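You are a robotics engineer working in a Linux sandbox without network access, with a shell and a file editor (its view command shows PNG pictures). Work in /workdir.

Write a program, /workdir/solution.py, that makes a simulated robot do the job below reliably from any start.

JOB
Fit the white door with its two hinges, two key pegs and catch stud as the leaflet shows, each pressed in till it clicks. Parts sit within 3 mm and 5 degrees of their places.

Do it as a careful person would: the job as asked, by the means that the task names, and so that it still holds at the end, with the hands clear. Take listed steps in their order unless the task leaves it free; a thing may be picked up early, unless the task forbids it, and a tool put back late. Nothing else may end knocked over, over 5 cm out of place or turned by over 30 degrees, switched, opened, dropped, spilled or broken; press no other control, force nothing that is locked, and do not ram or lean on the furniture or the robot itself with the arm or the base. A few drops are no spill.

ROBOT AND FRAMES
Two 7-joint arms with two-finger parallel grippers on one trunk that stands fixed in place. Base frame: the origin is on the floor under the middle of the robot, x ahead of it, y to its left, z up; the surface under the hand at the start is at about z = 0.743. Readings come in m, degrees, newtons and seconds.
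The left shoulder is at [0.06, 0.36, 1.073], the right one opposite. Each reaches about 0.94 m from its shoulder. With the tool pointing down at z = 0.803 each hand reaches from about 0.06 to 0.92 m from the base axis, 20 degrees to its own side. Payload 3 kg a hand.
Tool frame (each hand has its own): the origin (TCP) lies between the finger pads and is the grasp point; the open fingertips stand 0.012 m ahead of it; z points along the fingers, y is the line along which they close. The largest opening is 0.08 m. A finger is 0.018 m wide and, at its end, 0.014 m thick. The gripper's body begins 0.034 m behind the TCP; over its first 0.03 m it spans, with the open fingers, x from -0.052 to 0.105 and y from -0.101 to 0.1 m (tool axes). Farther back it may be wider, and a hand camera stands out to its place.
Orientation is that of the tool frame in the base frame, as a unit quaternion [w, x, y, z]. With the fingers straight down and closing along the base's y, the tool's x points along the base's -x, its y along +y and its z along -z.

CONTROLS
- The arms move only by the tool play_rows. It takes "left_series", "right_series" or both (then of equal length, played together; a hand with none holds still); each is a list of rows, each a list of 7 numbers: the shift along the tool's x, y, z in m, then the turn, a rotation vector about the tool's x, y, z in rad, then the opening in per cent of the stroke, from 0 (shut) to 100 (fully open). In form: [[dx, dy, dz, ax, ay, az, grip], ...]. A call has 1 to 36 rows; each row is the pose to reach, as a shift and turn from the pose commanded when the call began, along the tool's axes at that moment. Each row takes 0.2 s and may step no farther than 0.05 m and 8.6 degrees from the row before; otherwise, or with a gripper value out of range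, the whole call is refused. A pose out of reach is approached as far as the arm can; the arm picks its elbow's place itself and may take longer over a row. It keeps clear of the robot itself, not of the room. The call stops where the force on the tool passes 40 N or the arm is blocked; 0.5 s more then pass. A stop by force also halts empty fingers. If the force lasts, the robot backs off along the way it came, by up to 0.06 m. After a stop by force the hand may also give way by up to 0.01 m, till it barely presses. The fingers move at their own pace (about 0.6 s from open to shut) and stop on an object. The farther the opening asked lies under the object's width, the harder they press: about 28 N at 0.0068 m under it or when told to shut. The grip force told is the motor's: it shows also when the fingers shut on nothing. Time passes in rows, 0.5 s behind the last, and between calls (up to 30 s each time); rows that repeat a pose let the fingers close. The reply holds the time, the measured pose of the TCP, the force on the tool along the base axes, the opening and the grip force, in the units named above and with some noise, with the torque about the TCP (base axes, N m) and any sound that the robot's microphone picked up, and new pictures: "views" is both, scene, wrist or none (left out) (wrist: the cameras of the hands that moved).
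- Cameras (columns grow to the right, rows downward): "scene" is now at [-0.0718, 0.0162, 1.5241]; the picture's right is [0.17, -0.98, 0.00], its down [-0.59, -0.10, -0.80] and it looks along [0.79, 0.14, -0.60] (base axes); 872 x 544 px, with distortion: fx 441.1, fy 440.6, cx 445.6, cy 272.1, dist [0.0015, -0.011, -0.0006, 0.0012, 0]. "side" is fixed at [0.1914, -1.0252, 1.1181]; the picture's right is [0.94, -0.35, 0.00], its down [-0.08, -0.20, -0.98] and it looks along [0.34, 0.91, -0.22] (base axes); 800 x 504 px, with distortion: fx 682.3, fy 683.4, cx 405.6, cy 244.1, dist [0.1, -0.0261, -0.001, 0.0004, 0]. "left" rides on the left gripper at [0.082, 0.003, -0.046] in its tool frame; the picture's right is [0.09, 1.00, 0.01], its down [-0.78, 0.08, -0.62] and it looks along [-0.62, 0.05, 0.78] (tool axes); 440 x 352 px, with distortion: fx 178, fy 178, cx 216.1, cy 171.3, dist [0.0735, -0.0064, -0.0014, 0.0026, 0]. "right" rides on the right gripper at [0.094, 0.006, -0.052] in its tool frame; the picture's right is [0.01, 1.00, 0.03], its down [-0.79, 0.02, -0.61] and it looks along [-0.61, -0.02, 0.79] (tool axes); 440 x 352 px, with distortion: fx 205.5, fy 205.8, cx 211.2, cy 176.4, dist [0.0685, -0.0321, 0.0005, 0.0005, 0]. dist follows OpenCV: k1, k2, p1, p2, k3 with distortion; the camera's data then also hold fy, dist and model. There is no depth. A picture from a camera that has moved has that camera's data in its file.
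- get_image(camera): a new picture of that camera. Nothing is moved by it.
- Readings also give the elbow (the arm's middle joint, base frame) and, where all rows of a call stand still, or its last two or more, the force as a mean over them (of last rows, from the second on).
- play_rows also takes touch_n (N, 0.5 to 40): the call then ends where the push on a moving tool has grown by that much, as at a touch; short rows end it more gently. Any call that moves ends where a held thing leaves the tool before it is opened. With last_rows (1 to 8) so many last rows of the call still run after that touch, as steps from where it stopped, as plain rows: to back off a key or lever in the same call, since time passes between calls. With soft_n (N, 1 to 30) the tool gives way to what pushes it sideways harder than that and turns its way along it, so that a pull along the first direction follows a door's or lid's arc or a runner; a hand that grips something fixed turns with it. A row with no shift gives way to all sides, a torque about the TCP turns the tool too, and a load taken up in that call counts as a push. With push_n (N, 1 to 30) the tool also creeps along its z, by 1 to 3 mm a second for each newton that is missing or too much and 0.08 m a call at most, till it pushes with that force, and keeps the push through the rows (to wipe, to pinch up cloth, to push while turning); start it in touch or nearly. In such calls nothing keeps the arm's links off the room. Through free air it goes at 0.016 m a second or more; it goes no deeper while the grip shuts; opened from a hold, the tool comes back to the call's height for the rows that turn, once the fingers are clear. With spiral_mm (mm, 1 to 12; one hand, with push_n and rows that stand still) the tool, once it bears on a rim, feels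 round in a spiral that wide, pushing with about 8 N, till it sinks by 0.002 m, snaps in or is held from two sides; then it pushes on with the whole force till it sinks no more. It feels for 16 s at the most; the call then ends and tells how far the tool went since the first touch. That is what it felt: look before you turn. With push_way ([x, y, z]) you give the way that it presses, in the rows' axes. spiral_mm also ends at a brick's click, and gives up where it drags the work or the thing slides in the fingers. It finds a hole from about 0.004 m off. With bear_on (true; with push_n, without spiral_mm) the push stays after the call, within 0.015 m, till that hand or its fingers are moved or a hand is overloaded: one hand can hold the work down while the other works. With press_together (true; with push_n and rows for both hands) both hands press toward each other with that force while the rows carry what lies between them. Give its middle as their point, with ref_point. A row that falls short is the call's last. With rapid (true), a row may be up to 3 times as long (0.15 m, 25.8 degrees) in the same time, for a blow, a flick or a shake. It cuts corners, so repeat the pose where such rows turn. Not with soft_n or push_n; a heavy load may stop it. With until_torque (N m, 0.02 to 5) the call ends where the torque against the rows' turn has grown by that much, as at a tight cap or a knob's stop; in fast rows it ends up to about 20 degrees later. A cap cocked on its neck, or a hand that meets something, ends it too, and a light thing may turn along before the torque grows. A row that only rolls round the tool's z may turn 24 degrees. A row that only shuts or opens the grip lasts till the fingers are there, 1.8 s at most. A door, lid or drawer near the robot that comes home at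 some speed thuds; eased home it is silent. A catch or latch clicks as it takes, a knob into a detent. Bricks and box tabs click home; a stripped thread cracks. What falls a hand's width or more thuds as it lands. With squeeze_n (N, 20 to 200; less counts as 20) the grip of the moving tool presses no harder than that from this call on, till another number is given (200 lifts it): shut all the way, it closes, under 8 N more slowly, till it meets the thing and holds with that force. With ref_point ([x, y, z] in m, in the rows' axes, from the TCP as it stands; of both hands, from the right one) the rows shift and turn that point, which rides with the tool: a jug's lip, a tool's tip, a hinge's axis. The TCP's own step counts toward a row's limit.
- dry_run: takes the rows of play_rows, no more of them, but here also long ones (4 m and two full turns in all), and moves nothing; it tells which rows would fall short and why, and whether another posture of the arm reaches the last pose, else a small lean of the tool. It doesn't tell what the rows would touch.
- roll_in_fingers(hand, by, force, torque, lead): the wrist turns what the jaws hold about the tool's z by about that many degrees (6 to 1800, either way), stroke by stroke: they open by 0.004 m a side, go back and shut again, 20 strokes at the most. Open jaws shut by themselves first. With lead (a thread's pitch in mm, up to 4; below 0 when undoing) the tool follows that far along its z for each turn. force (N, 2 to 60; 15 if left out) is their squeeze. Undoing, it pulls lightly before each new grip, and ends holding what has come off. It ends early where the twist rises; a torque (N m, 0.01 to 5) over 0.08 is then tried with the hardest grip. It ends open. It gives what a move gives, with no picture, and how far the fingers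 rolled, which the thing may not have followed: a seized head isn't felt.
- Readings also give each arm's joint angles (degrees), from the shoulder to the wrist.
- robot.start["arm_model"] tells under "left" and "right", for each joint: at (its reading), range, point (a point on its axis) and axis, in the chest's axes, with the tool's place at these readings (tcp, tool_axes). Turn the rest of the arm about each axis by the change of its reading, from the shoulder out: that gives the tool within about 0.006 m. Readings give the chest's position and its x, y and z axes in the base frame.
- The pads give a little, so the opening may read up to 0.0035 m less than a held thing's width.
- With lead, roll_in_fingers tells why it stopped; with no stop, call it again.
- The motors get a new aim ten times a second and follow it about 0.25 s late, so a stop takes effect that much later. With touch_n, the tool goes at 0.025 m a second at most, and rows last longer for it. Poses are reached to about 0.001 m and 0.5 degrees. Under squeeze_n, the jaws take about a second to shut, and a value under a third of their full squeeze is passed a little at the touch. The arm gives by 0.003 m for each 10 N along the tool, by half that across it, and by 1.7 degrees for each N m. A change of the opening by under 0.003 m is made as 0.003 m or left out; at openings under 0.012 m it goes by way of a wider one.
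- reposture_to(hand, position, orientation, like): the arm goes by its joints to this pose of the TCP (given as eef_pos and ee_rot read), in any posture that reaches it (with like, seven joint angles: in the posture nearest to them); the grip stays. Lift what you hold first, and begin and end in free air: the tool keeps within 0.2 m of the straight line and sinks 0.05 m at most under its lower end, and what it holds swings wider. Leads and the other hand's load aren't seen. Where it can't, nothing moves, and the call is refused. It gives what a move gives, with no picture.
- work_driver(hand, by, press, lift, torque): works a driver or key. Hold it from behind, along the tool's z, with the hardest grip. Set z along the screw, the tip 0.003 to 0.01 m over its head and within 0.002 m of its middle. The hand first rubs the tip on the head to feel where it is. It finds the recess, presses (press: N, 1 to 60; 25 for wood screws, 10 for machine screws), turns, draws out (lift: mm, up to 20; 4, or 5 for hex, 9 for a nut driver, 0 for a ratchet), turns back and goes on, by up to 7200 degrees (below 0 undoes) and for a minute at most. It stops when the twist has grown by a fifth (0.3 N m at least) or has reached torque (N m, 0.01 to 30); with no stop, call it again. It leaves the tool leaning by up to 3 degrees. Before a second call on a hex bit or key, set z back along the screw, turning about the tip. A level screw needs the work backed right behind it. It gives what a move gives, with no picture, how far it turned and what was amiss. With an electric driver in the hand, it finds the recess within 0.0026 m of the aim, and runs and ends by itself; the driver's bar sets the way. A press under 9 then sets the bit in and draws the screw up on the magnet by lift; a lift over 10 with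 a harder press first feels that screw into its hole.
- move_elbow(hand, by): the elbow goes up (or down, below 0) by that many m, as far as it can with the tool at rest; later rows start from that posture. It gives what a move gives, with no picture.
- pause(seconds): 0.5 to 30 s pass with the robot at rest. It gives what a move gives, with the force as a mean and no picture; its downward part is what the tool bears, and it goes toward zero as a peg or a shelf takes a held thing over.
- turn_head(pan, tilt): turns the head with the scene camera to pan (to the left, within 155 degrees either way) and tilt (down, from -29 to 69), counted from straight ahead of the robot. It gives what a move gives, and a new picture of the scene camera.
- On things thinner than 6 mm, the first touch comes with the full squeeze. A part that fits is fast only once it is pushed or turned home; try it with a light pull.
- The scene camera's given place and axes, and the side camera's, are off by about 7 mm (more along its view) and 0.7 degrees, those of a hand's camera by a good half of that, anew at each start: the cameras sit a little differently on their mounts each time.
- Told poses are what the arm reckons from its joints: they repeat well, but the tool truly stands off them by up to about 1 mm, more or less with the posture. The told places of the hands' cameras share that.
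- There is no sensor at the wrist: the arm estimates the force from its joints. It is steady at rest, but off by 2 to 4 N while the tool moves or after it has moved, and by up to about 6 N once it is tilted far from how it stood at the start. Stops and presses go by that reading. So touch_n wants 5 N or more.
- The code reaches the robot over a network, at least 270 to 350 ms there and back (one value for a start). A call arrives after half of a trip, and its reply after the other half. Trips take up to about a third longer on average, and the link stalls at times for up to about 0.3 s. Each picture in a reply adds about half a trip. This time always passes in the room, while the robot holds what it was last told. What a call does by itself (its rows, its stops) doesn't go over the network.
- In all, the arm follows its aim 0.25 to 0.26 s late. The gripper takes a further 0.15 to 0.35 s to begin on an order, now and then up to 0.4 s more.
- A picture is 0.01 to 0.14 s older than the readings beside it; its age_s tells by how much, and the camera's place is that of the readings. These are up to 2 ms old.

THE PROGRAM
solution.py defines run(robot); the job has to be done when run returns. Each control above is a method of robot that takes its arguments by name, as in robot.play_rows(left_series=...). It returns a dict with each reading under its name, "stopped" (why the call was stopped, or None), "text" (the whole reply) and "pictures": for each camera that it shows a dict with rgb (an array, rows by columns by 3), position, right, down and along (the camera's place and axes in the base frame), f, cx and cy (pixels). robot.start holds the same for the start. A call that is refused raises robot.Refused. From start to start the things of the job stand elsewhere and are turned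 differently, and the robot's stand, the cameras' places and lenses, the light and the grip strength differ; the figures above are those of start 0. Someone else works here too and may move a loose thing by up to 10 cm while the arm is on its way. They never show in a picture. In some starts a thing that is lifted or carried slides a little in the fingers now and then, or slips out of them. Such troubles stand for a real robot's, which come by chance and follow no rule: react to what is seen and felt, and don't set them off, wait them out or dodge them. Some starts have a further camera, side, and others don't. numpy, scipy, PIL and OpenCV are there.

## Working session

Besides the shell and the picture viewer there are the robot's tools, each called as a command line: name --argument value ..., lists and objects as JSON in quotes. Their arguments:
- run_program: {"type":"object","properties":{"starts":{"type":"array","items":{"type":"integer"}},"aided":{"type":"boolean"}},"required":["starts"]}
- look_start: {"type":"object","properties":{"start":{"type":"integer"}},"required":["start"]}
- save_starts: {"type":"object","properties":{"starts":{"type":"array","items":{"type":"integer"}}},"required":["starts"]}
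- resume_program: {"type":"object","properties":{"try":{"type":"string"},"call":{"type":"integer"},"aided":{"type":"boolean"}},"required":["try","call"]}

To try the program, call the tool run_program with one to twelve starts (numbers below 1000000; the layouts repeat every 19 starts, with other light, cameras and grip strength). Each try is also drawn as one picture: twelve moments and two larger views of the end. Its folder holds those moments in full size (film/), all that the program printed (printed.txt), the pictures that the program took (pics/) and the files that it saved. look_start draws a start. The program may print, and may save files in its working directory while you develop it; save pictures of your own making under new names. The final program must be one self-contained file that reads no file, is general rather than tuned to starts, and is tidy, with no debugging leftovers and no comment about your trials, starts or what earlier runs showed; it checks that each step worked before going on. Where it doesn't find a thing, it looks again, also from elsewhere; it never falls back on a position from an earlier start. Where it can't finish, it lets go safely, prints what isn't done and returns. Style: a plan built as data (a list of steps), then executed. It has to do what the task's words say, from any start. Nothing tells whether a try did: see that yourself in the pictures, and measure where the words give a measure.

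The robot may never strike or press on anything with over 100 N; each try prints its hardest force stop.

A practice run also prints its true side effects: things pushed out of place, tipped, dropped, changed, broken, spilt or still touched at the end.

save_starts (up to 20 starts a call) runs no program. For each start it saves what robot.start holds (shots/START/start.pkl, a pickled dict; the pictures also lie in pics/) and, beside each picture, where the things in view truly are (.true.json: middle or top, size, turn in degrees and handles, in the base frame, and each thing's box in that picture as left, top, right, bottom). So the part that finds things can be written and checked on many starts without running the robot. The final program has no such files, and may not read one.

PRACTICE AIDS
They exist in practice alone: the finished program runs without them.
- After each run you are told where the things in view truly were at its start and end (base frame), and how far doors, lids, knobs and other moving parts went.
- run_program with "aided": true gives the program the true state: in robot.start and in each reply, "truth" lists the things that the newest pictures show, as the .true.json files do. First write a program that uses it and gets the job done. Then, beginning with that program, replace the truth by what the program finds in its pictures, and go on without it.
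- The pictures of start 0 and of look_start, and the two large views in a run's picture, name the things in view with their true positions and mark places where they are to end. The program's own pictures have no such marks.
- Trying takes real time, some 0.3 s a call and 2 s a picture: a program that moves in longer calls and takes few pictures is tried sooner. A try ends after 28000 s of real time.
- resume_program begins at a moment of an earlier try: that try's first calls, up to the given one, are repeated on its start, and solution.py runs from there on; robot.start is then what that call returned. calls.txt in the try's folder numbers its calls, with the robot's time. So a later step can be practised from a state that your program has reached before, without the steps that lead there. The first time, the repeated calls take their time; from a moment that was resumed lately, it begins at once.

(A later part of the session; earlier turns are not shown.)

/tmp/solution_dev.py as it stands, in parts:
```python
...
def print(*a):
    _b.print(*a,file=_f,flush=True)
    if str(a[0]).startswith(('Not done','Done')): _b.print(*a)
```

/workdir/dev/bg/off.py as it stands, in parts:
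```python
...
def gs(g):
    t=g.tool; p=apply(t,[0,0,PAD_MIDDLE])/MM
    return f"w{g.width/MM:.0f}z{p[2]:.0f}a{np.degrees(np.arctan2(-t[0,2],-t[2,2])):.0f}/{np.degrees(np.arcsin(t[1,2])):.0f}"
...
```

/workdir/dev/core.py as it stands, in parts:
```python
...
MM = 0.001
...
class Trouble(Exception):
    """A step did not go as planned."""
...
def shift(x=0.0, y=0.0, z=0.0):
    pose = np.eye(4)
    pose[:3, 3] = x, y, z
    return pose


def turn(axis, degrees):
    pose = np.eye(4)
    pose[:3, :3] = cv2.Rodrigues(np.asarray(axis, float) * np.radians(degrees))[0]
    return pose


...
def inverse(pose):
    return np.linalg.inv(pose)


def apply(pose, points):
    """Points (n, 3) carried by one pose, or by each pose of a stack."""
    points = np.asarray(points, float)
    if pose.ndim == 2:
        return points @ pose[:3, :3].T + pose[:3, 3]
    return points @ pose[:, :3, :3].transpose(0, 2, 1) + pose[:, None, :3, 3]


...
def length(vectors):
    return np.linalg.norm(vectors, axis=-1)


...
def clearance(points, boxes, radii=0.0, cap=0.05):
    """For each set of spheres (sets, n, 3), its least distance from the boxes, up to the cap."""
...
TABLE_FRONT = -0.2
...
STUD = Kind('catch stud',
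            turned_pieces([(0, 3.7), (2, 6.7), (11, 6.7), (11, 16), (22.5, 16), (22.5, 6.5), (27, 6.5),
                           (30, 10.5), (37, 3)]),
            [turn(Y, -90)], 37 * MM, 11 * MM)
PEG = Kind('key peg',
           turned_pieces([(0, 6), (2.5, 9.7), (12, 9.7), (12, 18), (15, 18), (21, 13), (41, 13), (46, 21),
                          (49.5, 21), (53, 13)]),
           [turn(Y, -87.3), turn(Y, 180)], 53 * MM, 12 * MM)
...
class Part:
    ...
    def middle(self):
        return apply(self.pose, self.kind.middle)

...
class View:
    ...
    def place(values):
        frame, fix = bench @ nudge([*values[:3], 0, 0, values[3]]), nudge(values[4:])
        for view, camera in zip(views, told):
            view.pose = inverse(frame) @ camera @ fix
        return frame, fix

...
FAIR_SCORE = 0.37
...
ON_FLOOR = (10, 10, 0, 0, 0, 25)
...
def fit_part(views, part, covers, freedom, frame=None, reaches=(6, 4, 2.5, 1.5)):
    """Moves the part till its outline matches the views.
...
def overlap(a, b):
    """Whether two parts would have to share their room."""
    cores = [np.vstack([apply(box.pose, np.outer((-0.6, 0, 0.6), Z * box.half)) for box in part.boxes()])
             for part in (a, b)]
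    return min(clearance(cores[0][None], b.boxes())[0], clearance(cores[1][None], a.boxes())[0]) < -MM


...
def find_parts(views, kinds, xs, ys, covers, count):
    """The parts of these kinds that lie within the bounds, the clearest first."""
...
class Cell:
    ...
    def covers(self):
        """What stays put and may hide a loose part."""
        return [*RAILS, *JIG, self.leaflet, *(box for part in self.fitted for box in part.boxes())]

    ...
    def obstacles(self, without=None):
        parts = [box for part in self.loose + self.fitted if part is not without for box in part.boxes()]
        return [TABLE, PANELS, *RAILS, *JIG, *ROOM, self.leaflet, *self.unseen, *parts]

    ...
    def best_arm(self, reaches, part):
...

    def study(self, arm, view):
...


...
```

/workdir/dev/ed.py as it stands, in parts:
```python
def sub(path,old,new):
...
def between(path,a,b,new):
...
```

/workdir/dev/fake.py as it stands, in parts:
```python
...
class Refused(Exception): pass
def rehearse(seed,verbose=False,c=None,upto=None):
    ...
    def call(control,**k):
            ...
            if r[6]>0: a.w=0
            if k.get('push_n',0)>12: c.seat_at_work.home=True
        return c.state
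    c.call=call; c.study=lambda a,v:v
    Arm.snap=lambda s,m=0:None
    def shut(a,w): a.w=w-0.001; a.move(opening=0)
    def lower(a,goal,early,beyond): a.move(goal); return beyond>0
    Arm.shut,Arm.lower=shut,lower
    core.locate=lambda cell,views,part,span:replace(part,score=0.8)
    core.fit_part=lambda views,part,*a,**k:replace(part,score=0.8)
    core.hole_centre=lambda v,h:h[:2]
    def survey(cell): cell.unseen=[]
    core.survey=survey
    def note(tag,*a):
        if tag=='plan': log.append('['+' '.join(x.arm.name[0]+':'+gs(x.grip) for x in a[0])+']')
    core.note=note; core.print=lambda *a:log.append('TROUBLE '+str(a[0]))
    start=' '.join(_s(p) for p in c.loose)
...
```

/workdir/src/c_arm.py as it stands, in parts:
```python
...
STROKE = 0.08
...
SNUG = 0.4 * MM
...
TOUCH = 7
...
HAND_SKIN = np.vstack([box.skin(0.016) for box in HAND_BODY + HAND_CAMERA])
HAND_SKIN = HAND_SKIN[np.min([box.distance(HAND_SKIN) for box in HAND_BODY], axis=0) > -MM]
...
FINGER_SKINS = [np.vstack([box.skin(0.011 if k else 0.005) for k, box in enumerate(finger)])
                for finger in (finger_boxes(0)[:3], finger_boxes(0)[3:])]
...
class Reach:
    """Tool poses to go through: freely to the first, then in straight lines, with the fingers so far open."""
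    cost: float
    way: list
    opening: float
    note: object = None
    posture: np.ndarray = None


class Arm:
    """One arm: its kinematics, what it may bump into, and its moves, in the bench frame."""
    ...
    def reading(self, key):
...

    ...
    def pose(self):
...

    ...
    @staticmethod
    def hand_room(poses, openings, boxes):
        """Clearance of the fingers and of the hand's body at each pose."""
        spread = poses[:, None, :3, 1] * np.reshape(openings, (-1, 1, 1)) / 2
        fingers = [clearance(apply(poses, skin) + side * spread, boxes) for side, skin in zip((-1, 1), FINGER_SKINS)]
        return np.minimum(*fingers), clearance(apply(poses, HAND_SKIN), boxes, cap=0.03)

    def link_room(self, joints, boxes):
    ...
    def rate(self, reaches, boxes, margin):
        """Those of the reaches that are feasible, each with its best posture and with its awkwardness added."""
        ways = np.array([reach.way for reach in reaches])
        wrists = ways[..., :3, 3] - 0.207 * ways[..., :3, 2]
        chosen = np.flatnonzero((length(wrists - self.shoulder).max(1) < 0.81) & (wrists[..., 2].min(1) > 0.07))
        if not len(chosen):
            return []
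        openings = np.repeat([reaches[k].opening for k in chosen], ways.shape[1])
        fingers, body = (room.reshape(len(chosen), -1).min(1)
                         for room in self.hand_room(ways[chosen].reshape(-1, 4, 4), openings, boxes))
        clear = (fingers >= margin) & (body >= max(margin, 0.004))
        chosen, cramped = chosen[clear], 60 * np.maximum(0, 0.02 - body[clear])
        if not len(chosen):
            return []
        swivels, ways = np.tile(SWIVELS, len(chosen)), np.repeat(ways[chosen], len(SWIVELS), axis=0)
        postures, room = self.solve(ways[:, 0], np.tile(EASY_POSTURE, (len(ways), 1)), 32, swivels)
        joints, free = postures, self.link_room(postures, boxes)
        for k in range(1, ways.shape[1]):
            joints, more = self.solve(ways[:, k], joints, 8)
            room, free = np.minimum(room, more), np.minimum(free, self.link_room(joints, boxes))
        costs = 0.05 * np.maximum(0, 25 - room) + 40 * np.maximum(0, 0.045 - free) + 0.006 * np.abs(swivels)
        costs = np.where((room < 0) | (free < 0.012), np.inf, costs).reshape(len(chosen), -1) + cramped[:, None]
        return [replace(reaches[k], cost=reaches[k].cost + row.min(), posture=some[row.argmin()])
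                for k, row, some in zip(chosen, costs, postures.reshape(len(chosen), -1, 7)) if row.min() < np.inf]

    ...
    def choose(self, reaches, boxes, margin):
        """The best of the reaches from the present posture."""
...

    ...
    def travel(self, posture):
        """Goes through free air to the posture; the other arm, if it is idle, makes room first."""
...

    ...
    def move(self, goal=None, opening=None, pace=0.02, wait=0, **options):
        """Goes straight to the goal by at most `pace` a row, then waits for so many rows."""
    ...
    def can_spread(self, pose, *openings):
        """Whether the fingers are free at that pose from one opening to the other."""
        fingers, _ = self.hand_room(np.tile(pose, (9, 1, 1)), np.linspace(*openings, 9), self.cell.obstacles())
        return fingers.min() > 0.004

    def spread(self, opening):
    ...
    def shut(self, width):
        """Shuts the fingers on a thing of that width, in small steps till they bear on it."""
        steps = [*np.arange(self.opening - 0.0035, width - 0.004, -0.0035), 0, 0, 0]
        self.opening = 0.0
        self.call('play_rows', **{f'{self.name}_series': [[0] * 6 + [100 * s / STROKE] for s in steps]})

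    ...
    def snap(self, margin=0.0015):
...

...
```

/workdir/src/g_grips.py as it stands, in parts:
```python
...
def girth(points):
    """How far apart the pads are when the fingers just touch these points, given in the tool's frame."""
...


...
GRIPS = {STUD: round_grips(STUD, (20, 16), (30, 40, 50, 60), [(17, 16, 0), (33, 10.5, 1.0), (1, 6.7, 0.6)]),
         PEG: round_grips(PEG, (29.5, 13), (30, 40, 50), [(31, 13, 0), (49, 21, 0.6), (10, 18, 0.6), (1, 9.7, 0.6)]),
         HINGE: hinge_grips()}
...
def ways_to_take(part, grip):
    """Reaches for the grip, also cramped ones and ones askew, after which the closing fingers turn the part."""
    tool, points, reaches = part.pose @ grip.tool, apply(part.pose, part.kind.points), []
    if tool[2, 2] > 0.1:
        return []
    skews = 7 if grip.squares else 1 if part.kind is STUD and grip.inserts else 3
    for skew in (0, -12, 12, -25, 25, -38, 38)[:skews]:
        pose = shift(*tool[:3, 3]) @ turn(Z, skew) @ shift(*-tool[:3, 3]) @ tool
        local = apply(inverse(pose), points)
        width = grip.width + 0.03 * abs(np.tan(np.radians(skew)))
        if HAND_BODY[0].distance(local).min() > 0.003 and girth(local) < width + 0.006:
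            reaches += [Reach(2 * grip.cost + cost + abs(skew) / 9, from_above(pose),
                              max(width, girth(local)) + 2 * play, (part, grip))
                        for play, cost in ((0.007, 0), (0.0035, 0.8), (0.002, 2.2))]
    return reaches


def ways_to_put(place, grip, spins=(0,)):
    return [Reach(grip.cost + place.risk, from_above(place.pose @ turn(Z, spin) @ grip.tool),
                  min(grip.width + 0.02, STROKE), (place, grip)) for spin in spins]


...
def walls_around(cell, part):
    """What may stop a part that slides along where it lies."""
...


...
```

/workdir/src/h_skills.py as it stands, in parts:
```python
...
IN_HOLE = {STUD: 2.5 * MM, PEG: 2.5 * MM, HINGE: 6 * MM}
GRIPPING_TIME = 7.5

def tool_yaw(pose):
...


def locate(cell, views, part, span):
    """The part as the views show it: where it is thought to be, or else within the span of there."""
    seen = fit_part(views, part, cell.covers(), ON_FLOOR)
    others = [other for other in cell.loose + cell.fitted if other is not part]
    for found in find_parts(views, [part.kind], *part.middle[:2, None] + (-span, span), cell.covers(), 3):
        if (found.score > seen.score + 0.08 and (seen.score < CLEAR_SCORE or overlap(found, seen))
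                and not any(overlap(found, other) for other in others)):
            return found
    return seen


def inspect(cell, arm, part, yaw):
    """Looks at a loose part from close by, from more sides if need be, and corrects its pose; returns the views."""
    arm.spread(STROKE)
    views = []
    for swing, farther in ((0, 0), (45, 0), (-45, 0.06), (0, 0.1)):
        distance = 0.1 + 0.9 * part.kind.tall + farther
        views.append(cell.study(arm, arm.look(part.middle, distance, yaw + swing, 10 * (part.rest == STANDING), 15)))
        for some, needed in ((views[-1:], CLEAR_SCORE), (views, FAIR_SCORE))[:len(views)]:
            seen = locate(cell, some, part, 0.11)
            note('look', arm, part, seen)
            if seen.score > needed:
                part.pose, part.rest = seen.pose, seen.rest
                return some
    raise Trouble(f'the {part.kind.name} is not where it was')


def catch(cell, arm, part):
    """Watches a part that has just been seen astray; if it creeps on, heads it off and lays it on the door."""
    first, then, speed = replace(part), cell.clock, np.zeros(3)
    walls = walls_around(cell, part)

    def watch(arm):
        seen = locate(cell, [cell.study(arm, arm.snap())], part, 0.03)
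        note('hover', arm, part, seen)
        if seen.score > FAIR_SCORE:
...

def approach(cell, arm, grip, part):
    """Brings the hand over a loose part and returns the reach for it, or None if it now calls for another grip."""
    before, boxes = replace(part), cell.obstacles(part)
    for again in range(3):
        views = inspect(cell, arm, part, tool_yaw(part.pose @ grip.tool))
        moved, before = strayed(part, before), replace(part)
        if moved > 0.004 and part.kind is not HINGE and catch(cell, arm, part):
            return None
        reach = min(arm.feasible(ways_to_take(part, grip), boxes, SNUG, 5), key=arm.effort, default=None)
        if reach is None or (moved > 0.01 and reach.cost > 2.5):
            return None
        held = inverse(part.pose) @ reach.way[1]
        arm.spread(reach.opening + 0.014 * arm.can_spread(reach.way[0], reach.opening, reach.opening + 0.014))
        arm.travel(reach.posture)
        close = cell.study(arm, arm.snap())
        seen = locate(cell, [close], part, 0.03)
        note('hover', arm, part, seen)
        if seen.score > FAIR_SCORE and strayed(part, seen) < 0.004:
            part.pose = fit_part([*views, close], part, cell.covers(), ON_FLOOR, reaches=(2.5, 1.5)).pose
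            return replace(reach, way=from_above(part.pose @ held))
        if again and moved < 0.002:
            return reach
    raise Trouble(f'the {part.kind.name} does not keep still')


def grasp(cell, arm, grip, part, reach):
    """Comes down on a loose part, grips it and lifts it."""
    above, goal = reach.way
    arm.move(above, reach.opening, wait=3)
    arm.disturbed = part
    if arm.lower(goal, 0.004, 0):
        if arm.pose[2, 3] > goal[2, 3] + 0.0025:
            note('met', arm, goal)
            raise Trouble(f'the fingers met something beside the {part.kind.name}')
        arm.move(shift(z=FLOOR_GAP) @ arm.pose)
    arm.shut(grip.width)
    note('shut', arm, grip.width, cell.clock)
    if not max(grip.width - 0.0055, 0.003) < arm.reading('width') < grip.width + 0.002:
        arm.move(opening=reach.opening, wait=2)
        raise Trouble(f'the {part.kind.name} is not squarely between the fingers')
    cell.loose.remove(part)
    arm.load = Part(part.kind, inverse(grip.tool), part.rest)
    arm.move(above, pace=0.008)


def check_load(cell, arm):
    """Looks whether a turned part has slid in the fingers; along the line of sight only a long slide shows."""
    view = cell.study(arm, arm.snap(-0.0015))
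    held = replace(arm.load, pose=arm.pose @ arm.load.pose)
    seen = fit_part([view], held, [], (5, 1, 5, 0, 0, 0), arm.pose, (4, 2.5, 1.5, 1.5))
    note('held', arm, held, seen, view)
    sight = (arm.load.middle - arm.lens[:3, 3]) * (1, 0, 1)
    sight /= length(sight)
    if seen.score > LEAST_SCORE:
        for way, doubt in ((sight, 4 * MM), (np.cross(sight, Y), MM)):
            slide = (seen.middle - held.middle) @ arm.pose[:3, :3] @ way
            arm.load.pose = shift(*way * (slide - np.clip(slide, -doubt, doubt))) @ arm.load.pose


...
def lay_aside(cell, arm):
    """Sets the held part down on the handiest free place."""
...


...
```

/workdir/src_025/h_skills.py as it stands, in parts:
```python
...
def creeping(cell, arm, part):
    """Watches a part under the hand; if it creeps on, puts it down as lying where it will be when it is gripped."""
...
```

```bash
cd /workdir/dev; cat > /tmp/e1.py <<'X'
from ed import *
sub('src/c_arm.py','''    """Tool poses to go through: freely to the first, then in straight lines, with the fingers so far open."""
    cost: float
    way: list
    opening: float
    note: object = None
''','''    """Tool poses to go through: freely to the first, then in straight lines; the fingers may close at the last."""
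    cost: float
    way: list
    opening: float
    note: object = None
    closed: float = STROKE
''')
sub('src/c_arm.py','''    def hand_room(poses, openings, boxes):
        """Clearance of the fingers and of the hand's body at each pose."""
        spread = poses[:, None, :3, 1] * np.reshape(openings, (-1, 1, 1)) / 2
        fingers = [clearance(apply(poses, skin) + side * spread, boxes) for side, skin in zip((-1, 1), FINGER_SKINS)]
        return np.minimum(*fingers), clearance(apply(poses, HAND_SKIN), boxes, cap=0.03)
''','''    def finger_room(poses, openings, boxes):
        spread = poses[:, None, :3, 1] * np.reshape(openings, (-1, 1, 1)) / 2
        return np.minimum(*(clearance(apply(poses, skin) + side * spread, boxes)
                            for side, skin in zip((-1, 1), FINGER_SKINS)))

    @staticmethod
    def hand_room(poses, openings, boxes):
        """Clearance of the fingers and of the hand's body at each pose."""
        return Arm.finger_room(poses, openings, boxes), clearance(apply(poses, HAND_SKIN), boxes, cap=0.03)
''')
sub('src/c_arm.py','''        clear = (fingers >= margin) & (body >= max(margin, 0.004))
''','''        clear = (fingers >= margin) & (body >= max(margin, 0.004))
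        closed = np.array([reaches[k].closed for k in chosen])
        closing = clear & (closed < STROKE)
        clear[closing] = self.finger_room(ways[chosen[closing], -1], closed[closing], boxes) >= margin
''')
sub('src/c_arm.py','''        fingers, _ = self.hand_room(np.tile(pose, (9, 1, 1)), np.linspace(*openings, 9), self.cell.obstacles())
        return fingers.min() > 0.004
''','''        room = self.finger_room(np.tile(pose, (9, 1, 1)), np.linspace(*openings, 9), self.cell.obstacles())
        return room.min() > 0.004
''')
sub('src/g_grips.py','''                              max(width, girth(local)) + 2 * play, (part, grip))''','''                              max(width, girth(local)) + 2 * play, (part, grip), grip.width)''')
sub('src/h_skills.py','GRIPPING_TIME = 7.5','GRIPPING_TIME = 8.5')
between('src/h_skills.py','def catch(cell, arm, part):','def approach(','''class Track:
    """Follows a round part that may be creeping over the bench."""

    def __init__(self, cell, part):
        self.cell, self.part, self.seen_at, self.speed = cell, part, cell.clock, np.zeros(3)

    def at(self, clock):
        """The part at that time, if it goes on and glances off what it meets."""
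        points, walls = apply(self.part.pose, self.part.kind.points), walls_around(self.cell, self.part)
        steps = np.array([apply(turn(Z, angle), self.speed) * np.cos(np.radians(angle))
                          for angle in (0, -12, 12, -24, 24, -36, 36, 90)]) * (clock - self.seen_at) / 20
        least, way = min(0, clearance(points[None], walls)[0]) - 0.1 * MM, np.zeros(3)
        for _ in range(20):
            way += steps[np.argmax(clearance(points + (way + steps)[:, None], walls) > least)]
        return replace(self.part, pose=shift(*way) @ self.part.pose)

    def watch(self, arm, wait):
        if wait >= 0.5:
            self.cell.call('pause', seconds=wait)
        view = self.cell.study(arm, arm.snap())
        seen = locate(self.cell, [view], self.at(self.cell.clock), 0.03, self.part)
        note('hover', arm, self.at(self.cell.clock), seen)
        if seen.score > FAIR_SCORE:
            self.speed = (seen.middle - self.part.middle) * (1, 1, 0) / (self.cell.clock - self.seen_at)
            self.part.pose, self.seen_at = seen.pose, self.cell.clock


def catch(cell, arm, part):
    """Watches a part that has just been seen astray; if it creeps on, heads it off and lays it on the door."""
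    track = Track(cell, part)
    track.watch(arm, 0.5)
    if length(track.speed) < 0.5 * MM:
        return False
    due = {track.at(cell.clock + seconds): cell.clock + seconds for seconds in (17, 23, 30, 38)}
    arm, reach = cell.best_arm([replace(reach, cost=reach.cost + k / 3 + 9 * (ahead.middle[0] < TABLE_FRONT))
                                for k, ahead in enumerate(due) for grip in GRIPS[part.kind]
                                if grip.cost < 0.3 and not grip.inserts for reach in ways_to_catch(ahead, grip)], part)
    ahead, grip = reach.note
    arm.disturbed = part
    arm.spread(reach.opening)
    arm.travel(reach.posture)
    track.watch(arm, due[ahead] - GRIPPING_TIME - 2 - cell.clock)
    reach = arm.choose(ways_to_catch(track.at(cell.clock + GRIPPING_TIME), grip), cell.obstacles(part), SNUG)
    note('catch', arm, (track.speed / MM).round(2), due[ahead], cell.clock, reach.note[0], reach.opening)
    grasp(cell, arm, grip, part, reach)
    lay_aside(cell, arm)
    return True


''')
sub('src/h_skills.py','''def locate(cell, views, part, span):
    """The part as the views show it: where it is thought to be, or else within the span of there."""
    seen = fit_part(views, part, cell.covers(), ON_FLOOR)
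    others = [other for other in cell.loose + cell.fitted if other is not part]
    for found in find_parts(views, [part.kind], *part.middle[:2, None] + (-span, span), cell.covers(), 3):
''','''def locate(cell, views, part, span, guess=None):
    """The part as the views show it: where it is thought to be, or else within the span of there."""
    guess = guess or part
    seen = fit_part(views, guess, cell.covers(), ON_FLOOR)
    others = [other for other in cell.loose + cell.fitted if other is not part]
    for found in find_parts(views, [part.kind], *guess.middle[:2, None] + (-span, span), cell.covers(), 3):
''')
sub('src/h_skills.py','locate(self.cell, [view], self.at(self.cell.clock), 0.03, self.part)','locate(self.cell, [view], self.part, 0.03, self.at(self.cell.clock))')
sub('src/h_skills.py','seen = locate(cell, some, part, 0.11)','seen = locate(cell, some, part, 0.11 + farther / 2)')
sub('src/h_skills.py','''        seen = locate(cell, [close], part, 0.03)
''','''        seen = locate(cell, [close], part, 0.11)
''')
sub('src/h_skills.py','''        if again and moved < 0.002:
''','''        elsewhere = seen.score > FAIR_SCORE and not overlap(seen, part)
        if again >= 1 + elsewhere and moved < 0.002:
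''')
between('src/h_skills.py','''    arm.shut(grip.width)
''','def check_load(','''    stopped = arm.shut(grip.width)['stopped']
    note('shut', arm, grip.width, cell.clock)
    if not stopped and max(grip.width - 0.0055, 0.003) < arm.reading('width') < grip.width + 0.002:
        arm.load = Part(part.kind, inverse(grip.tool), part.rest)
        if not arm.move(above, pace=0.004, touch_n=2 * TOUCH)['stopped']:
            cell.loose.remove(part)
            return
    arm.load = None
    arm.move(opening=reach.opening, wait=2)
    raise Trouble(f'the {part.kind.name} is not squarely between the fingers')


''')
sub('src/c_arm.py','''        self.call('play_rows', **{f'{self.name}_series': [[0] * 6''','''        return self.call('play_rows', **{f'{self.name}_series': [[0] * 6''')
sub('src/g_grips.py','''def ways_to_put(''','''def ways_to_catch(part, grip):
    """Reaches for the grip, if possible with the fingers wider apart."""
    reaches = ways_to_take(part, grip)
    return reaches + [replace(reach, cost=reach.cost - 1, opening=reach.opening + 0.016) for reach in reaches[:1]]


def ways_to_put(''')
X
PYTHONPATH=.:$PYTHONPATH python /tmp/e1.py; ./build.sh; python - <<'X'
from off import *
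for k in (STUD,PEG): print([(gs(g),round(g.cost,2)) for g in GRIPS[k] if g.cost<0.3 and not g.inserts])
X
(OMP_NUM_THREADS=1 timeout 560 python fake.py 0 19 2 > o1.txt 2>&1 &  OMP_NUM_THREADS=1 timeout 560 python fake.py 1 19 2 > o2.txt 2>&1; wait); cat o1.txt o2.txt | cut -c1-400
```

```text
[('w16z17a45/0', np.float64(0.23)), ('w16z17a53/0', np.float64(0.19)), ('w16z17a62/0', np.float64(0.14)), ('w16z17a75/0', np.float64(0.07)), ('w16z17a90/0', np.float64(0.0)), ('w16z17a105/0', np.float64(0.07)), ('w16z17a118/0', np.float64(0.14)), ('w16z17a127/0', np.float64(0.19)), ('w16z17a135/0', np.float64(0.22)), ('w16z17a45/0', np.float64(0.23)), ('w16z17a53/0', np.float64(0.19)), ('w16z17a62/0', np.float64(0.14)), ('w16z17a75/0', np.float64(0.07)), ('w16z17a90/0', np.float64(0.0)), ('w16z17a105/0', np.float64(0.07)), ('w16z17a118/0', np.float64(0.14)), ('w16z17a127/0', np.float64(0.19)), ('w16z17a135/0', np.float64(0.22))]
[('w13z31a45/0', np.float64(0.21)), ('w13z31a53/0', np.float64(0.17)), ('w13z31a62/0', np.float64(0.13)), ('w13z31a75/0', np.float64(0.06)), ('w13z31a90/0', np.float64(0.01)), ('w13z31a105/0', np.float64(0.09)), ('w13z31a118/0', np.float64(0.15)), ('w13z31a127/0', np.float64(0.2)), ('w13z31a135/0', np.float64(0.24)), ('w13z31a45/0', np.float64(0.21)), ('w13z31a53/0', np.float64(0.17)), ('w13z31a62/0', np.float64(0.13)), ('w13z31a75/0', np.float64(0.06)), ('w13z31a90/0', np.float64(0.01)), ('w13z31a105/0', np.float64(0.09)), ('w13z31a118/0', np.float64(0.15)), ('w13z31a127/0', np.float64(0.2)), ('w13z31a135/0', np.float64(0.24))]
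Traceback (most recent call last):
  File "/workdir/dev/fake.py", line 55, in <module>
    for s in range(*map(int,sys.argv[1:4])): rehearse(s)
                                             ~~~~~~~~^^^
  File "/workdir/dev/fake.py", line 49, in rehearse
    ok=all(attempt(c,t,f,a) for t,f,*a in PLAN[4:upto])
  File "/workdir/dev/fake.py", line 49, in <genexpr>
    ok=all(attempt(c,t,f,a) for t,f,*a in PLAN[4:upto])
           ~~~~~~~^^^^^^^^^
  File "/workdir/dev/core.py", line 1929, in attempt
    action(cell, *arguments)
    ~~~~~~^^^^^^^^^^^^^^^^^^
  File "/workdir/dev/core.py", line 1868, in fit
    bring(cell, seat, hole)
    ~~~~~^^^^^^^^^^^^^^^^^^
  File "/workdir/dev/core.py", line 1853, in bring
    grasp(cell, carry.arm, carry.grip, part, reach)
    ~~~~~^^^^^^^^^^^^^^^^^^^^^^^^^^^^^^^^^^^^^^^^^^
  File "/workdir/dev/core.py", line 1658, in grasp
    stopped = arm.shut(grip.width)['stopped']
              ~~~~~~~~~~~~~~~~~~~~^^^^^^^^^^^
TypeError: 'NoneType' object is not subscriptable
Traceback (most recent call last):
  File "/workdir/dev/fake.py", line 55, in <module>
    for s in range(*map(int,sys.argv[1:4])): rehearse(s)
                                             ~~~~~~~~^^^
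  File "/workdir/dev/fake.py", line 49, in rehearse
    ok=all(attempt(c,t,f,a) for t,f,*a in PLAN[4:upto])
  File "/workdir/dev/fake.py", line 49, in <genexpr>
    ok=all(attempt(c,t,f,a) for t,f,*a in PLAN[4:upto])
           ~~~~~~~^^^^^^^^^
  File "/workdir/dev/core.py", line 1929, in attempt
    action(cell, *arguments)
    ~~~~~~^^^^^^^^^^^^^^^^^^
  File "/workdir/dev/core.py", line 1868, in fit
    bring(cell, seat, hole)
    ~~~~~^^^^^^^^^^^^^^^^^^
  File "/workdir/dev/core.py", line 1853, in bring
    grasp(cell, carry.arm, carry.grip, part, reach)
    ~~~~~^^^^^^^^^^^^^^^^^^^^^^^^^^^^^^^^^^^^^^^^^^
  File "/workdir/dev/core.py", line 1658, in grasp
    stopped = arm.shut(grip.width)['stopped']
              ~~~~~~~~~~~~~~~~~~~~^^^^^^^^^^^
TypeError: 'NoneType' object is not subscriptable
```

```bash
cd /workdir/dev; cat > /tmp/e1.py <<'X'
from ed import *
sub('dev/fake.py',"a.w=w-0.001; a.move(opening=0)","a.w=w-0.001; return a.move(opening=0)")
sub('dev/fake.py',"lambda cell,views,part,span:","lambda cell,views,part,span,guess=None:")
between('src/h_skills.py','def catch(cell, arm, part):','def approach(','''def head_off(cell, track):
    """Grips a creeping part where it will have room, and lays it on the door; tells whether there is such a place."""
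    part = track.part
    due = {track.at(cell.clock + seconds): cell.clock + seconds for seconds in (17, 23, 30, 38)}
    grips = [grip for grip in GRIPS[part.kind] if grip.cost < 0.3 and not grip.inserts]
    reaches = [replace(reach, cost=reach.cost + k / 3 + 9 * (ahead.middle[0] < TABLE_FRONT))
               for k, ahead in enumerate(due) for grip in grips for reach in ways_to_catch(ahead, grip)]
    options = cell.options(reaches, part)
    if not options:
        return False
    arm, reach = options[0]
    ahead, grip = reach.note
    arm.disturbed = part
    arm.spread(reach.opening)
    arm.travel(reach.posture)
    track.watch(arm, due[ahead] - GRIPPING_TIME - 2 - cell.clock)
    reach = arm.choose(ways_to_catch(track.at(cell.clock + GRIPPING_TIME), grip), cell.obstacles(part), SNUG)
    note('catch', arm, (track.speed / MM).round(2), due[ahead], cell.clock, reach.note[0], reach.opening)
    grasp(cell, arm, grip, part, reach)
    lay_aside(cell, arm)
    return True


def catch(cell, arm, part):
    """Follows a part that has just been seen astray till it rests or is headed off; tells whether it was creeping."""
    for again in range(8):
        track = Track(cell, part)
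        track.watch(arm, 0.5)
        if length(track.speed) < 0.5 * MM:
            return again > 0
        if head_off(cell, track):
            break
        track.watch(arm, 8)
        inspect(cell, arm, part, tool_yaw(arm.pose))
    return True


''')
X
PYTHONPATH=.:$PYTHONPATH python /tmp/e1.py; ./build.sh
(OMP_NUM_THREADS=1 timeout 570 python fake.py 0 19 2 > o1.txt 2>&1 &  OMP_NUM_THREADS=1 timeout 570 python fake.py 1 19 2 > o2.txt 2>&1; wait); cat o1.txt o2.txt | cut -c1-400
```

```text
0 ok high 0.18
2 ok high 0.18
4 ok high 0.19
6 ok high 0.18
8 ok high 0.18
10 ok high 0.19
12 ok high 0.18
14 ok high 0.15
16 ok high 0.19
18 ok high 0.15
1 ok high 0.15
3 ok high 0.15
5 ok high 0.15
7 ok high 0.15
9 ok high 0.18
11 ok high 0.18
13 ok high 0.15
15 ok high 0.15 stud0(154,-337,-98) peg0(-38,-253,-154) peg0(161,-130,-10) inge0(-85,282,-104) inge0(78,365,-97) [r:w16z20a50/0] [r:w13z31a75/0 l:w13z30a50/0] [] [r:w13z31a90/0 l:w13z30a30/0] [l:w17z72a87/0 r:w17z64a-0/0] [l:w17z42a132/0 l:w17z72a87/0 l:w17z64a-28/0] LEFT 
17 ok high 0.15
```

run_program --starts '[123,2007,3000,3001,3002,3003,3004,3005,3006,3007,3008,3009]' --aided true

```text
start 123: the program ran to its end; ended at 935 s after 383 calls; force stops 0; side effects: none; picture: runs/032_start123/film.png
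truly, at the start (base frame, m): catch stud middle [0.684, -0.385, 0.753], turned -103.0 degrees; key peg middle [0.753, -0.486, 0.754], turned -126.0 degrees; key peg middle [0.755, -0.442, 0.754], turned -16.0 degrees; cup hinge middle [0.895, 0.087, 0.754], turned -16.0 degrees; cup hinge middle [0.779, 0.127, 0.754], turned 43.0 degrees; key cupboard door middle [0.728, -0.14, 0.754], turned -105.0 degrees
truly, at the end (base frame, m): catch stud middle [0.629, -0.113, 0.77], turned 135.0 degrees; key peg middle [0.761, -0.148, 0.777], turned -59.0 degrees; key peg middle [0.694, -0.13, 0.777], turned 165.0 degrees; cup hinge middle [0.86, -0.04, 0.795], turned -105.0 degrees; cup hinge middle [0.793, -0.291, 0.795], turned -105.0 degrees
Done: all five fittings have clicked home.

start 2007: the program ran to its end; ended at 839 s after 327 calls; force stops 1, the hardest at 40 N; side effects: none; picture: runs/032_start2007/film.png
truly, at the start (base frame, m): catch stud middle [0.644, -0.175, 0.757], turned 109.0 degrees; key peg middle [0.69, -0.197, 0.759], turned -125.0 degrees; key peg middle [0.806, -0.071, 0.759], turned -148.0 degrees; cup hinge middle [0.543, 0.41, 0.759], turned 142.0 degrees; cup hinge middle [0.649, 0.531, 0.759], turned 23.0 degrees; key cupboard door middle [0.699, 0.148, 0.758], turned -83.0 degrees
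truly, at the end (base frame, m): catch stud middle [0.597, 0.135, 0.775], turned -144.0 degrees; key peg middle [0.733, 0.153, 0.782], turned -113.0 degrees; key peg middle [0.664, 0.144, 0.783], turned -173.0 degrees; cup hinge middle [0.817, 0.032, 0.8], turned -83.0 degrees; cup hinge middle [0.784, 0.29, 0.8], turned -83.0 degrees
Done: all five fittings have clicked home.

start 3000: the program ran to its end; ended at 779 s after 311 calls; force stops 0; side effects: none; picture: runs/032_start3000/film.png
truly, at the start (base frame, m): catch stud middle [0.713, -0.009, 0.741], turned -124.0 degrees; key peg middle [0.74, -0.124, 0.742], turned -44.0 degrees; key peg middle [0.594, -0.067, 0.742], turned 147.0 degrees; cup hinge middle [0.591, 0.485, 0.742], turned 101.0 degrees; cup hinge middle [0.715, 0.568, 0.742], turned -37.0 degrees; clogged element middle [0.793, -0.53, 0.812], turned -82.0 degrees; key cupboard door middle [0.692, 0.219, 0.742], turned -82.0 degrees
truly, at the end (base frame, m): catch stud middle [0.59, 0.205, 0.758], turned 160.0 degrees; key peg middle [0.657, 0.214, 0.765], turned -142.0 degrees; key peg middle [0.725, 0.224, 0.766], turned 115.0 degrees; cup hinge middle [0.775, 0.362, 0.783], turned -82.0 degrees; cup hinge middle [0.811, 0.105, 0.783], turned -82.0 degrees
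Done: all five fittings have clicked home.

start 3001: the program ran to its end; ended at 1023 s after 402 calls; force stops 0; side effects: none; picture: runs/032_start3001/film.png
truly, at the start (base frame, m): catch stud middle [0.825, -0.141, 0.744], turned -145.0 degrees; key peg middle [0.867, -0.084, 0.745], turned -102.0 degrees; key peg middle [0.612, -0.143, 0.745], turned -117.0 degrees; cup hinge middle [0.6, 0.48, 0.745], turned 119.0 degrees; cup hinge middle [0.715, 0.493, 0.745], turned -177.0 degrees; key cupboard door middle [0.7, 0.21, 0.745], turned -82.0 degrees
truly, at the end (base frame, m): catch stud middle [0.598, 0.195, 0.761], turned 157.0 degrees; key peg middle [0.664, 0.204, 0.769], turned -172.0 degrees; key peg middle [0.734, 0.215, 0.769], turned 173.0 degrees; cup hinge middle [0.819, 0.095, 0.786], turned -82.0 degrees; cup hinge middle [0.782, 0.352, 0.786], turned -82.0 degrees
Done: all five fittings have clicked home.

start 3002: the program ran to its end; ended at 940 s after 370 calls; force stops 0; side effects: none; picture: runs/032_start3002/film.png
truly, at the start (base frame, m): catch stud middle [0.71, -0.262, 0.751], turned 93.0 degrees; key peg middle [0.674, -0.165, 0.752], turned 175.0 degrees; key peg middle [0.656, -0.123, 0.752], turned 103.0 degrees; cup hinge middle [0.561, 0.511, 0.753], turned 144.0 degrees; cup hinge middle [0.752, 0.445, 0.753], turned 130.0 degrees; key cupboard door middle [0.729, 0.145, 0.752], turned -80.0 degrees
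truly, at the end (base frame, m): catch stud middle [0.627, 0.129, 0.769], turned 48.0 degrees; key peg middle [0.674, -0.165, 0.752], turned 175.0 degrees; key peg middle [0.656, -0.123, 0.752], turned 103.0 degrees; cup hinge middle [0.561, 0.511, 0.753], turned 144.0 degrees; cup hinge middle [0.752, 0.445, 0.753], turned 130.0 degrees
Not done: fit the catch stud, fit the far key peg, fit the near key peg, fit the right hinge, fit the left hinge, make sure that all is home

start 3003: the program ran to its end; ended at 1000 s after 409 calls; force stops 0; side effects: none; picture: runs/032_start3003/film.png
truly, at the start (base frame, m): catch stud middle [0.647, -0.421, 0.746], turned -137.0 degrees; key peg middle [0.538, -0.406, 0.747], turned 161.0 degrees; key peg middle [0.713, -0.414, 0.747], turned -94.0 degrees; cup hinge middle [0.788, 0.218, 0.747], turned 70.0 degrees; cup hinge middle [0.623, 0.261, 0.747], turned -42.0 degrees; key cupboard door middle [0.711, -0.082, 0.747], turned -100.0 degrees
truly, at the end (base frame, m): catch stud middle [0.61, -0.064, 0.763], turned -100.0 degrees; key peg middle [0.745, -0.087, 0.77], turned -85.0 degrees; key peg middle [0.676, -0.075, 0.77], turned 35.0 degrees; cup hinge middle [0.833, 0.03, 0.788], turned -100.0 degrees; cup hinge middle [0.79, -0.226, 0.788], turned -100.0 degrees
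Done: all five fittings have clicked home.

start 3004: the program ran to its end; ended at 761 s after 322 calls; force stops 0; side effects: none; picture: runs/032_start3004/film.png
truly, at the start (base frame, m): catch stud middle [0.808, -0.251, 0.751], turned -157.0 degrees; key peg middle [0.845, -0.075, 0.752], turned -134.0 degrees; key peg middle [0.797, -0.085, 0.752], turned -89.0 degrees; cup hinge middle [0.622, 0.443, 0.753], turned -136.0 degrees; cup hinge middle [0.82, 0.472, 0.753], turned 0.0 degrees; key cupboard door middle [0.701, 0.143, 0.752], turned -80.0 degrees
truly, at the end (base frame, m): catch stud middle [0.6, 0.126, 0.768], turned 144.0 degrees; key peg middle [0.666, 0.138, 0.775], turned -156.0 degrees; key peg middle [0.735, 0.149, 0.775], turned -141.0 degrees; cup hinge middle [0.823, 0.032, 0.794], turned -80.0 degrees; cup hinge middle [0.78, 0.289, 0.794], turned -80.0 degrees
Done: all five fittings have clicked home.

start 3005: the program ran to its end; ended at 698 s after 293 calls; force stops 0; side effects: none; picture: runs/032_start3005/film.png
truly, at the start (base frame, m): catch stud middle [0.807, -0.268, 0.744], turned -89.0 degrees; key peg middle [0.669, -0.297, 0.746], turned -107.0 degrees; key peg middle [0.577, -0.266, 0.746], turned 131.0 degrees; cup hinge middle [0.765, 0.354, 0.746], turned -36.0 degrees; cup hinge middle [0.883, 0.273, 0.746], turned -116.0 degrees; key cupboard door middle [0.723, 0.037, 0.745], turned -98.0 degrees
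truly, at the end (base frame, m): catch stud middle [0.622, 0.051, 0.762], turned 127.0 degrees; key peg middle [0.688, 0.042, 0.769], turned 157.0 degrees; key peg middle [0.757, 0.032, 0.769], turned -82.0 degrees; cup hinge middle [0.806, -0.106, 0.787], turned -98.0 degrees; cup hinge middle [0.842, 0.151, 0.787], turned -98.0 degrees
Done: all five fittings have clicked home.

start 3006: the program ran to its end; ended at 834 s after 331 calls; force stops 0; side effects: none; picture: runs/032_start3006/film.png
truly, at the start (base frame, m): catch stud middle [0.719, -0.065, 0.747], turned -128.0 degrees; key peg middle [0.627, -0.152, 0.749], turned 158.0 degrees; key peg middle [0.891, 0.079, 0.749], turned 62.0 degrees; cup hinge middle [0.557, 0.507, 0.749], turned -44.0 degrees; cup hinge middle [0.695, 0.487, 0.749], turned 48.0 degrees; key cupboard door middle [0.713, 0.18, 0.748], turned -80.0 degrees
truly, at the end (base frame, m): catch stud middle [0.611, 0.163, 0.765], turned -171.0 degrees; key peg middle [0.746, 0.186, 0.772], turned 160.0 degrees; key peg middle [0.677, 0.175, 0.773], turned -140.0 degrees; cup hinge middle [0.835, 0.07, 0.79], turned -81.0 degrees; cup hinge middle [0.791, 0.326, 0.79], turned -80.0 degrees
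Done: all five fittings have clicked home.

start 3007: the program ran to its end; ended at 754 s after 302 calls; force stops 0; side effects: none; picture: runs/032_start3007/film.png
truly, at the start (base frame, m): catch stud middle [0.56, -0.204, 0.757], turned -112.0 degrees; key peg middle [0.785, -0.149, 0.758], turned -75.0 degrees; key peg middle [0.76, -0.278, 0.758], turned -21.0 degrees; cup hinge middle [0.718, 0.368, 0.758], turned 155.0 degrees; cup hinge middle [0.928, 0.353, 0.758], turned 50.0 degrees; key cupboard door middle [0.732, 0.078, 0.758], turned -91.0 degrees
truly, at the end (base frame, m): catch stud middle [0.629, 0.08, 0.774], turned 178.0 degrees; key peg middle [0.696, 0.079, 0.781], turned -178.0 degrees; key peg middle [0.766, 0.078, 0.781], turned -151.0 degrees; cup hinge middle [0.831, -0.053, 0.799], turned -91.0 degrees; cup hinge middle [0.836, 0.207, 0.799], turned -91.0 degrees
Done: all five fittings have clicked home.

start 3008: the program ran to its end; ended at 440 s after 196 calls; force stops 0; side effects: none; picture: runs/032_start3008/film.png
truly, at the start (base frame, m): catch stud middle [0.669, -0.197, 0.757], turned 70.0 degrees; key peg middle [0.806, -0.252, 0.759], turned 11.0 degrees; key peg middle [0.651, -0.311, 0.759], turned -55.0 degrees; cup hinge middle [0.692, 0.303, 0.759], turned -100.0 degrees; cup hinge middle [0.921, 0.334, 0.759], turned -54.0 degrees; key cupboard door middle [0.747, 0.038, 0.758], turned -100.0 degrees
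truly, at the end (base frame, m): catch stud middle [0.669, -0.197, 0.757], turned 70.0 degrees; key peg middle [0.806, -0.252, 0.759], turned 11.0 degrees; key peg middle [0.651, -0.311, 0.759], turned -55.0 degrees; cup hinge middle [0.692, 0.303, 0.759], turned -100.0 degrees; cup hinge middle [0.921, 0.334, 0.759], turned -54.0 degrees
Not done: measure the door with the right hand, measure the door with the left hand, find the fittings, fit the catch stud, fit the far key peg, fit the near key peg, fit the right hinge, fit the left hinge, make sure that all is home

start 3009: the program ran to its end; ended at 735 s after 306 calls; force stops 0; side effects: none; picture: runs/032_start3009/film.png
truly, at the start (base frame, m): catch stud middle [0.6, -0.287, 0.743], turned -13.0 degrees; key peg middle [0.893, -0.251, 0.745], turned -78.0 degrees; key peg middle [0.684, -0.238, 0.745], turned 176.0 degrees; cup hinge middle [0.68, 0.358, 0.745], turned 150.0 degrees; cup hinge middle [0.809, 0.291, 0.745], turned -54.0 degrees; key cupboard door middle [0.757, -0.005, 0.744], turned -93.0 degrees
truly, at the end (base frame, m): catch stud middle [0.654, 0.0, 0.761], turned 130.0 degrees; key peg middle [0.721, -0.004, 0.768], turned 177.0 degrees; key peg middle [0.791, -0.008, 0.768], turned 107.0 degrees; cup hinge middle [0.865, 0.119, 0.786], turned -93.0 degrees; cup hinge middle [0.851, -0.141, 0.786], turned -93.0 degrees
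Done: all five fittings have clicked home.
```

```bash
cd /workdir; cut -c1-200 runs/032_start3002/notes.txt | head -70; echo; cut -c1-200 runs/032_start3008/notes.txt; grep -B8 -A5 'passed its' runs/032_start2007/notes.txt | cut -c1-200
```

```text
  22 measured right 42 0.1304 0.0004633 [0.7288 0.1447 0.7432]
  42 measured left 38 0.2163 0.000335 [0.7289 0.1438 0.7432]
  67 survey peg0(-106,-296,85)0.73 inge0(-104,389,-136)0.73 inge0(73,292,-149)0.72 peg0(-116,-252,12)0.70 stud0(-86,-398,-146)0.66
  67 plan r:w16z20a50/0->stud0(-102,0,0)
  69 hole right [-0.4  0.2]
  71 look r stud0(-86,-398,-146)0.72 d[ 0. -0. -0.] r[-0.1  0.  -0. ] true[-0.2  0.1  0.1] dtilt 0 w 0.0796
  74 hover r stud0(-86,-398,-146)0.77 d[ 0. -0. -0.] r[-0.3  0.  -0. ] true[-0.2  0.1  0.1] dtilt 0 w 0.0436
  78 shut r 0.016 188.6 F [-1.  1. -1.] w 0.0148 
  84 held r stud0(-96,1,180)0.31 d[-6.6 -0.9  0.8] r[-0.  0.  0.] true[-0.3  0.2 -0.1] dtilt 4 w 0.0144
  87 entered r [ 0.  -0.4  6.7] -0.0006381 F [-3. -2. -1.] w 0.0144 stopped in row 8 (right hand): touch
  88 rim r [-0.1 -0.3  6.7] -0.0006381 F [-1. -1. 10.] w 0.0144 
  89 spiral r [0.1 4.5 2.3] 0.003762 F [-6. -3.  5.] w 0.0148 the right tool went since the first touch: [-0.0006, 0.0048, -0.0046]
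  89 inserted r [0.1 4.5 2.3] 0.003762 F [-6. -3.  5.] w 0.0148 the right tool went since the first touch: [-0.0006, 0.0048, -0.0046]
  96 top l [ 0.1  0.3 -4.1] F [-1. -0.  1.] w 0.0 
fit the catch stud: the catch stud has not clicked home
 125 standing stud0(-102,6,-0)0.08
 125 survey peg0(-106,-296,84)0.72 inge0(73,292,-149)0.69 inge0(-104,389,-136)0.69 peg0(-116,-252,12)0.68 stud0(-121,16,176)0.51
 125 plan l:w16z20a50/0->stud0(-102,0,0)
 128 hole left [-1.2  1.4]
 130 look l stud0(-122,17,-179)0.38 d[ 0.2 -0.6 -0.4] r[ 4.7 -0.   1.7] true[ 1.4 -0.4  1. ] dtilt 20 w 0.0799
 132 look l stud0(-127,16,7)0.49 d[ 0.9  1.  -5.9] r[-169.7   -5.5   -0. ] true[ 1.4 -0.4  1. ] dtilt 20 w 0.0799
 134 hover l stud0(-127,16,7)0.48 d[ 0. -0.  0.] r[-0.1 -0.   0. ] true[ 0.5  0.2 -7. ] dtilt -20 w 0.0799
 134 plan r:w16z20a60/0->stud0(-103,1,0)
 137 hole right [-0.8  0.8]
 139 look r stud0(-121,16,179)0.42 d[-1.  -0.  -6.1] r[172.8   3.9   0. ] true[ 0.5 -0.9 -6.8] dtilt -20 w 0.0799
 141 look r stud0(-121,17,173)0.56 d[-1.   0.1 -6.2] r[167.3   6.7   0. ] true[ 0.5 -0.9 -6.8] dtilt -20 w 0.0799
 143 hover r stud0(-121,17,173)0.55 d[ 0.  -0.1 -0. ] r[-0.1  0.  -0. ] true[1.4 0.9 0.9] dtilt 20 w 0.0799
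 146 hover r stud0(-124,16,179)0.54 d[ 1.1  1.3 -2.9] r[5.7 0.  2.1] true[1.4 1.1 0.9] dtilt 20 w 0.0439
 149 look r stud0(-122,16,-178)0.38 d[ 0.2  0.7 -0.4] r[8.7 0.  3.2] true[1.4 1.1 0.9] dtilt 20 w 0.0799
 151 look r stud0(-121,16,-174)0.38 d[-0.2  0.8  0.6] r[11.9  0.   4.3] true[1.4 1.1 0.9] dtilt 20 w 0.0799
 151 look r stud0(-121,16,-176)0.35 d[ 0.  1. -0.] r[10.   0.   3.7] true[1.4 1.1 0.9] dtilt 20 w 0.0799
 153 look r stud0(-121,17,174)0.57 d[-0.1  0.   0.3] r[1.1 0.  0.4] true[1.4 1.1 0.9] dtilt 20 w 0.0799
 156 hover r stud0(-125,16,-179)0.53 d[ 1.3  1.1 -3.6] r[6.1 0.  2.2] true[1.5 1.  0.6] dtilt 20 w 0.0439
 160 shut r 0.016 397.5 F [-1.  1.  1.] w 0.0144 
 164 held r stud0(-104,2,135)0.31 d[1.2 0.3 3.9] r[ 0. -0. -0.] true[ 0.4 -0.2  0.9] dtilt 20 w 0.0144
 167 entered r [-0.1  0.1  5.1] 0.001311 F [-3. -2. -1.] w 0.0144 stopped in row 9 (right hand): touch
 168 rim r [-0.3  0.2  5.1] 0.001311 F [-4. -4. 12.] w 0.0144 
 169 spiral r [-2.1  6.2 -0.4] 0.006811 F [-4. -2.  6.] w 0.0144 the right tool went since the first touch: [-0.0029, 0.0056, -0.0055]
 169 inserted r [-2.1  6.2 -0.4] 0.006811 F [-4. -2.  6.] w 0.0144 the right tool went since the first touch: [-0.0029, 0.0056, -0.0055]
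 176 top r [-0.   0.3 -4. ] F [-2.  0.  0.] w 0.0 
fit the catch stud: the catch stud has not clicked home
 204 standing stud0(-104,2,0)0.46
 204 survey inge0(-104,389,-136)0.77 peg0(-106,-296,85)0.74 inge0(73,292,-149)0.73 peg0(-116,-252,12)0.69
 208 top l [-0.  -0.1 -4.1] F [-0.  0.  1.] w 0.0 
fit the catch stud: the catch stud has not clicked home
 236 standing stud0(-104,3,-2)0.42
 236 survey peg0(-106,-296,85)0.74 inge0(-104,389,-136)0.71 inge0(73,292,-150)0.71 peg0(-116,-252,12)0.70
 240 top r [ 0.1 -0.4 -4.2] F [-2.  2.  0.] w 0.0 
fit the catch stud: the catch stud has not clicked home
 268 standing stud0(-105,3,-2)0.53
 268 survey peg0(-106,-296,85)0.71 inge0(-104,389,-136)0.69 inge0(73,292,-149)0.69 peg0(-116,-252,13)0.68
 272 top l [ 0.2  0.3 -3.1] F [-2.  0.  1.] w 0.0 
fit the catch stud: the catch stud has not clicked home
 300 standing stud0(-103,2,0)0.46
 300 survey inge0(-104,389,-136)0.77 peg0(-106,-296,85)0.75 inge0(73,292,-150)0.73 peg0(-116,-252,13)0.70
 304 top r [-0.3 -0.  -3.8] F [-2.  0.  1.] w 0.0 
fit the catch stud: the catch stud has not clicked home
 332 standing stud0(-104,3,-2)0.41
 332 survey peg0(-106,-296,85)0.72 inge0(73,292,-150)0.72 inge0(-104,389,-136)0.72 peg0(-116,-252,13)0.71
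 336 top l [-0.1 -0.3 -4.9] F [-1.  1.  2.] w 0.0 
fit the catch stud: the catch stud has not clicked home
 364 standing stud0(-105,3,-2)0.52
 364 survey peg0(-106,-295,85)0.71 inge0(-104,389,-136)0.71 peg0(-116,-252,12)0.69 inge0(73,292,-149)0.68
 368 top r [ 0.1  0.3 -4.1] F [-2.  2.  1.] w 0.0 
fit the catch stud: the catch stud has not clicked home
Not done: fit the catch stud, fit the far key peg, fit the near key peg, fit the right hinge, fit the left hinge, make sure that all is home
cpu 166

measure the door with the right hand: the right camera does not make out the door's holes
measure the door with the right hand: the right camera does not make out the door's holes
measure the door with the right hand: the right camera does not make out the door's holes
measure the door with the right hand: the right camera does not make out the door's holes
measure the door with the right hand: the right camera does not make out the door's holes
measure the door with the right hand: the right camera does not make out the door's holes
measure the door with the right hand: the right camera does not make out the door's holes
measure the door with the right hand: the right camera does not make out the door's holes
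Not done: measure the door with the right hand, measure the door with the left hand, find the fittings, fit the catch stud, fit the far key peg, fit the near key peg, fit the right hinge, fit the left
cpu 34
  67 plan l:w16z20a40/0->stud0(-102,0,0)
  70 hole left [-0.   0.1]
  72 look l stud0(-95,-313,12)0.59 d[0.  0.4 0.6] r[0. 0. 0.] true[-0.8  0.1  1.1] dtilt 0 w 0.0799
  75 hover l stud0(-95,-314,12)0.58 d[ 0.  -0.4  0. ] r[-0. -0. -0.] true[-0.8 -0.3  0.5] dtilt 0 w 0.0439
  79 shut l 0.016 203.5 F [1. 1. 2.] w 0.0144 
  85 held l stud0(-96,1,-165)0.31 d[-6.3 -0.1 -1.5] r[-0.  0.  0.] true[-3.3  0.  -2.8] dtilt 1 w 0.0144
  88 entered l [-0.1 -0.3  7.3] -0.001243 F [1. 1. 2.] w 0.0144 stopped in row 7 (left hand): touch
  89 rim l [-0.3 -0.2  7.1] -0.001043 F [ 2.  1. 11.] w 0.0144 
  90 spiral l [-1.2  0.6 -2.3] 0.008357 F [-1.  1.  1.] w 0.0144 the left tool went since the first touch: [-0.001, 0.0005, -0.0093] | stopped in row 10 (left hand): the force on the tool passed its l
  90 inserted l [-1.2  0.6 -2.3] 0.008357 F [-1.  1.  1.] w 0.0144 the left tool went since the first touch: [-0.001, 0.0005, -0.0093] | stopped in row 10 (left hand): the force on the tool passed its
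  99 top l [ 0.2 -0.4  1.3] F [-0. -1.  2.] w 0.0 stopped in row 15 (left hand): touch
 100 push l 12 F [ 1. -1. 12.] w 0.0 
 101 push l 18 F [ 3. -3. 18.] w 0.0 heard: snap
 102 top l [ 0.  -0.1  0.1] F [ 3. -3.  4.] w 0.0 
 103 RESULT catch stud True true[-0.   0.6 -0.3] dtilt 0
```

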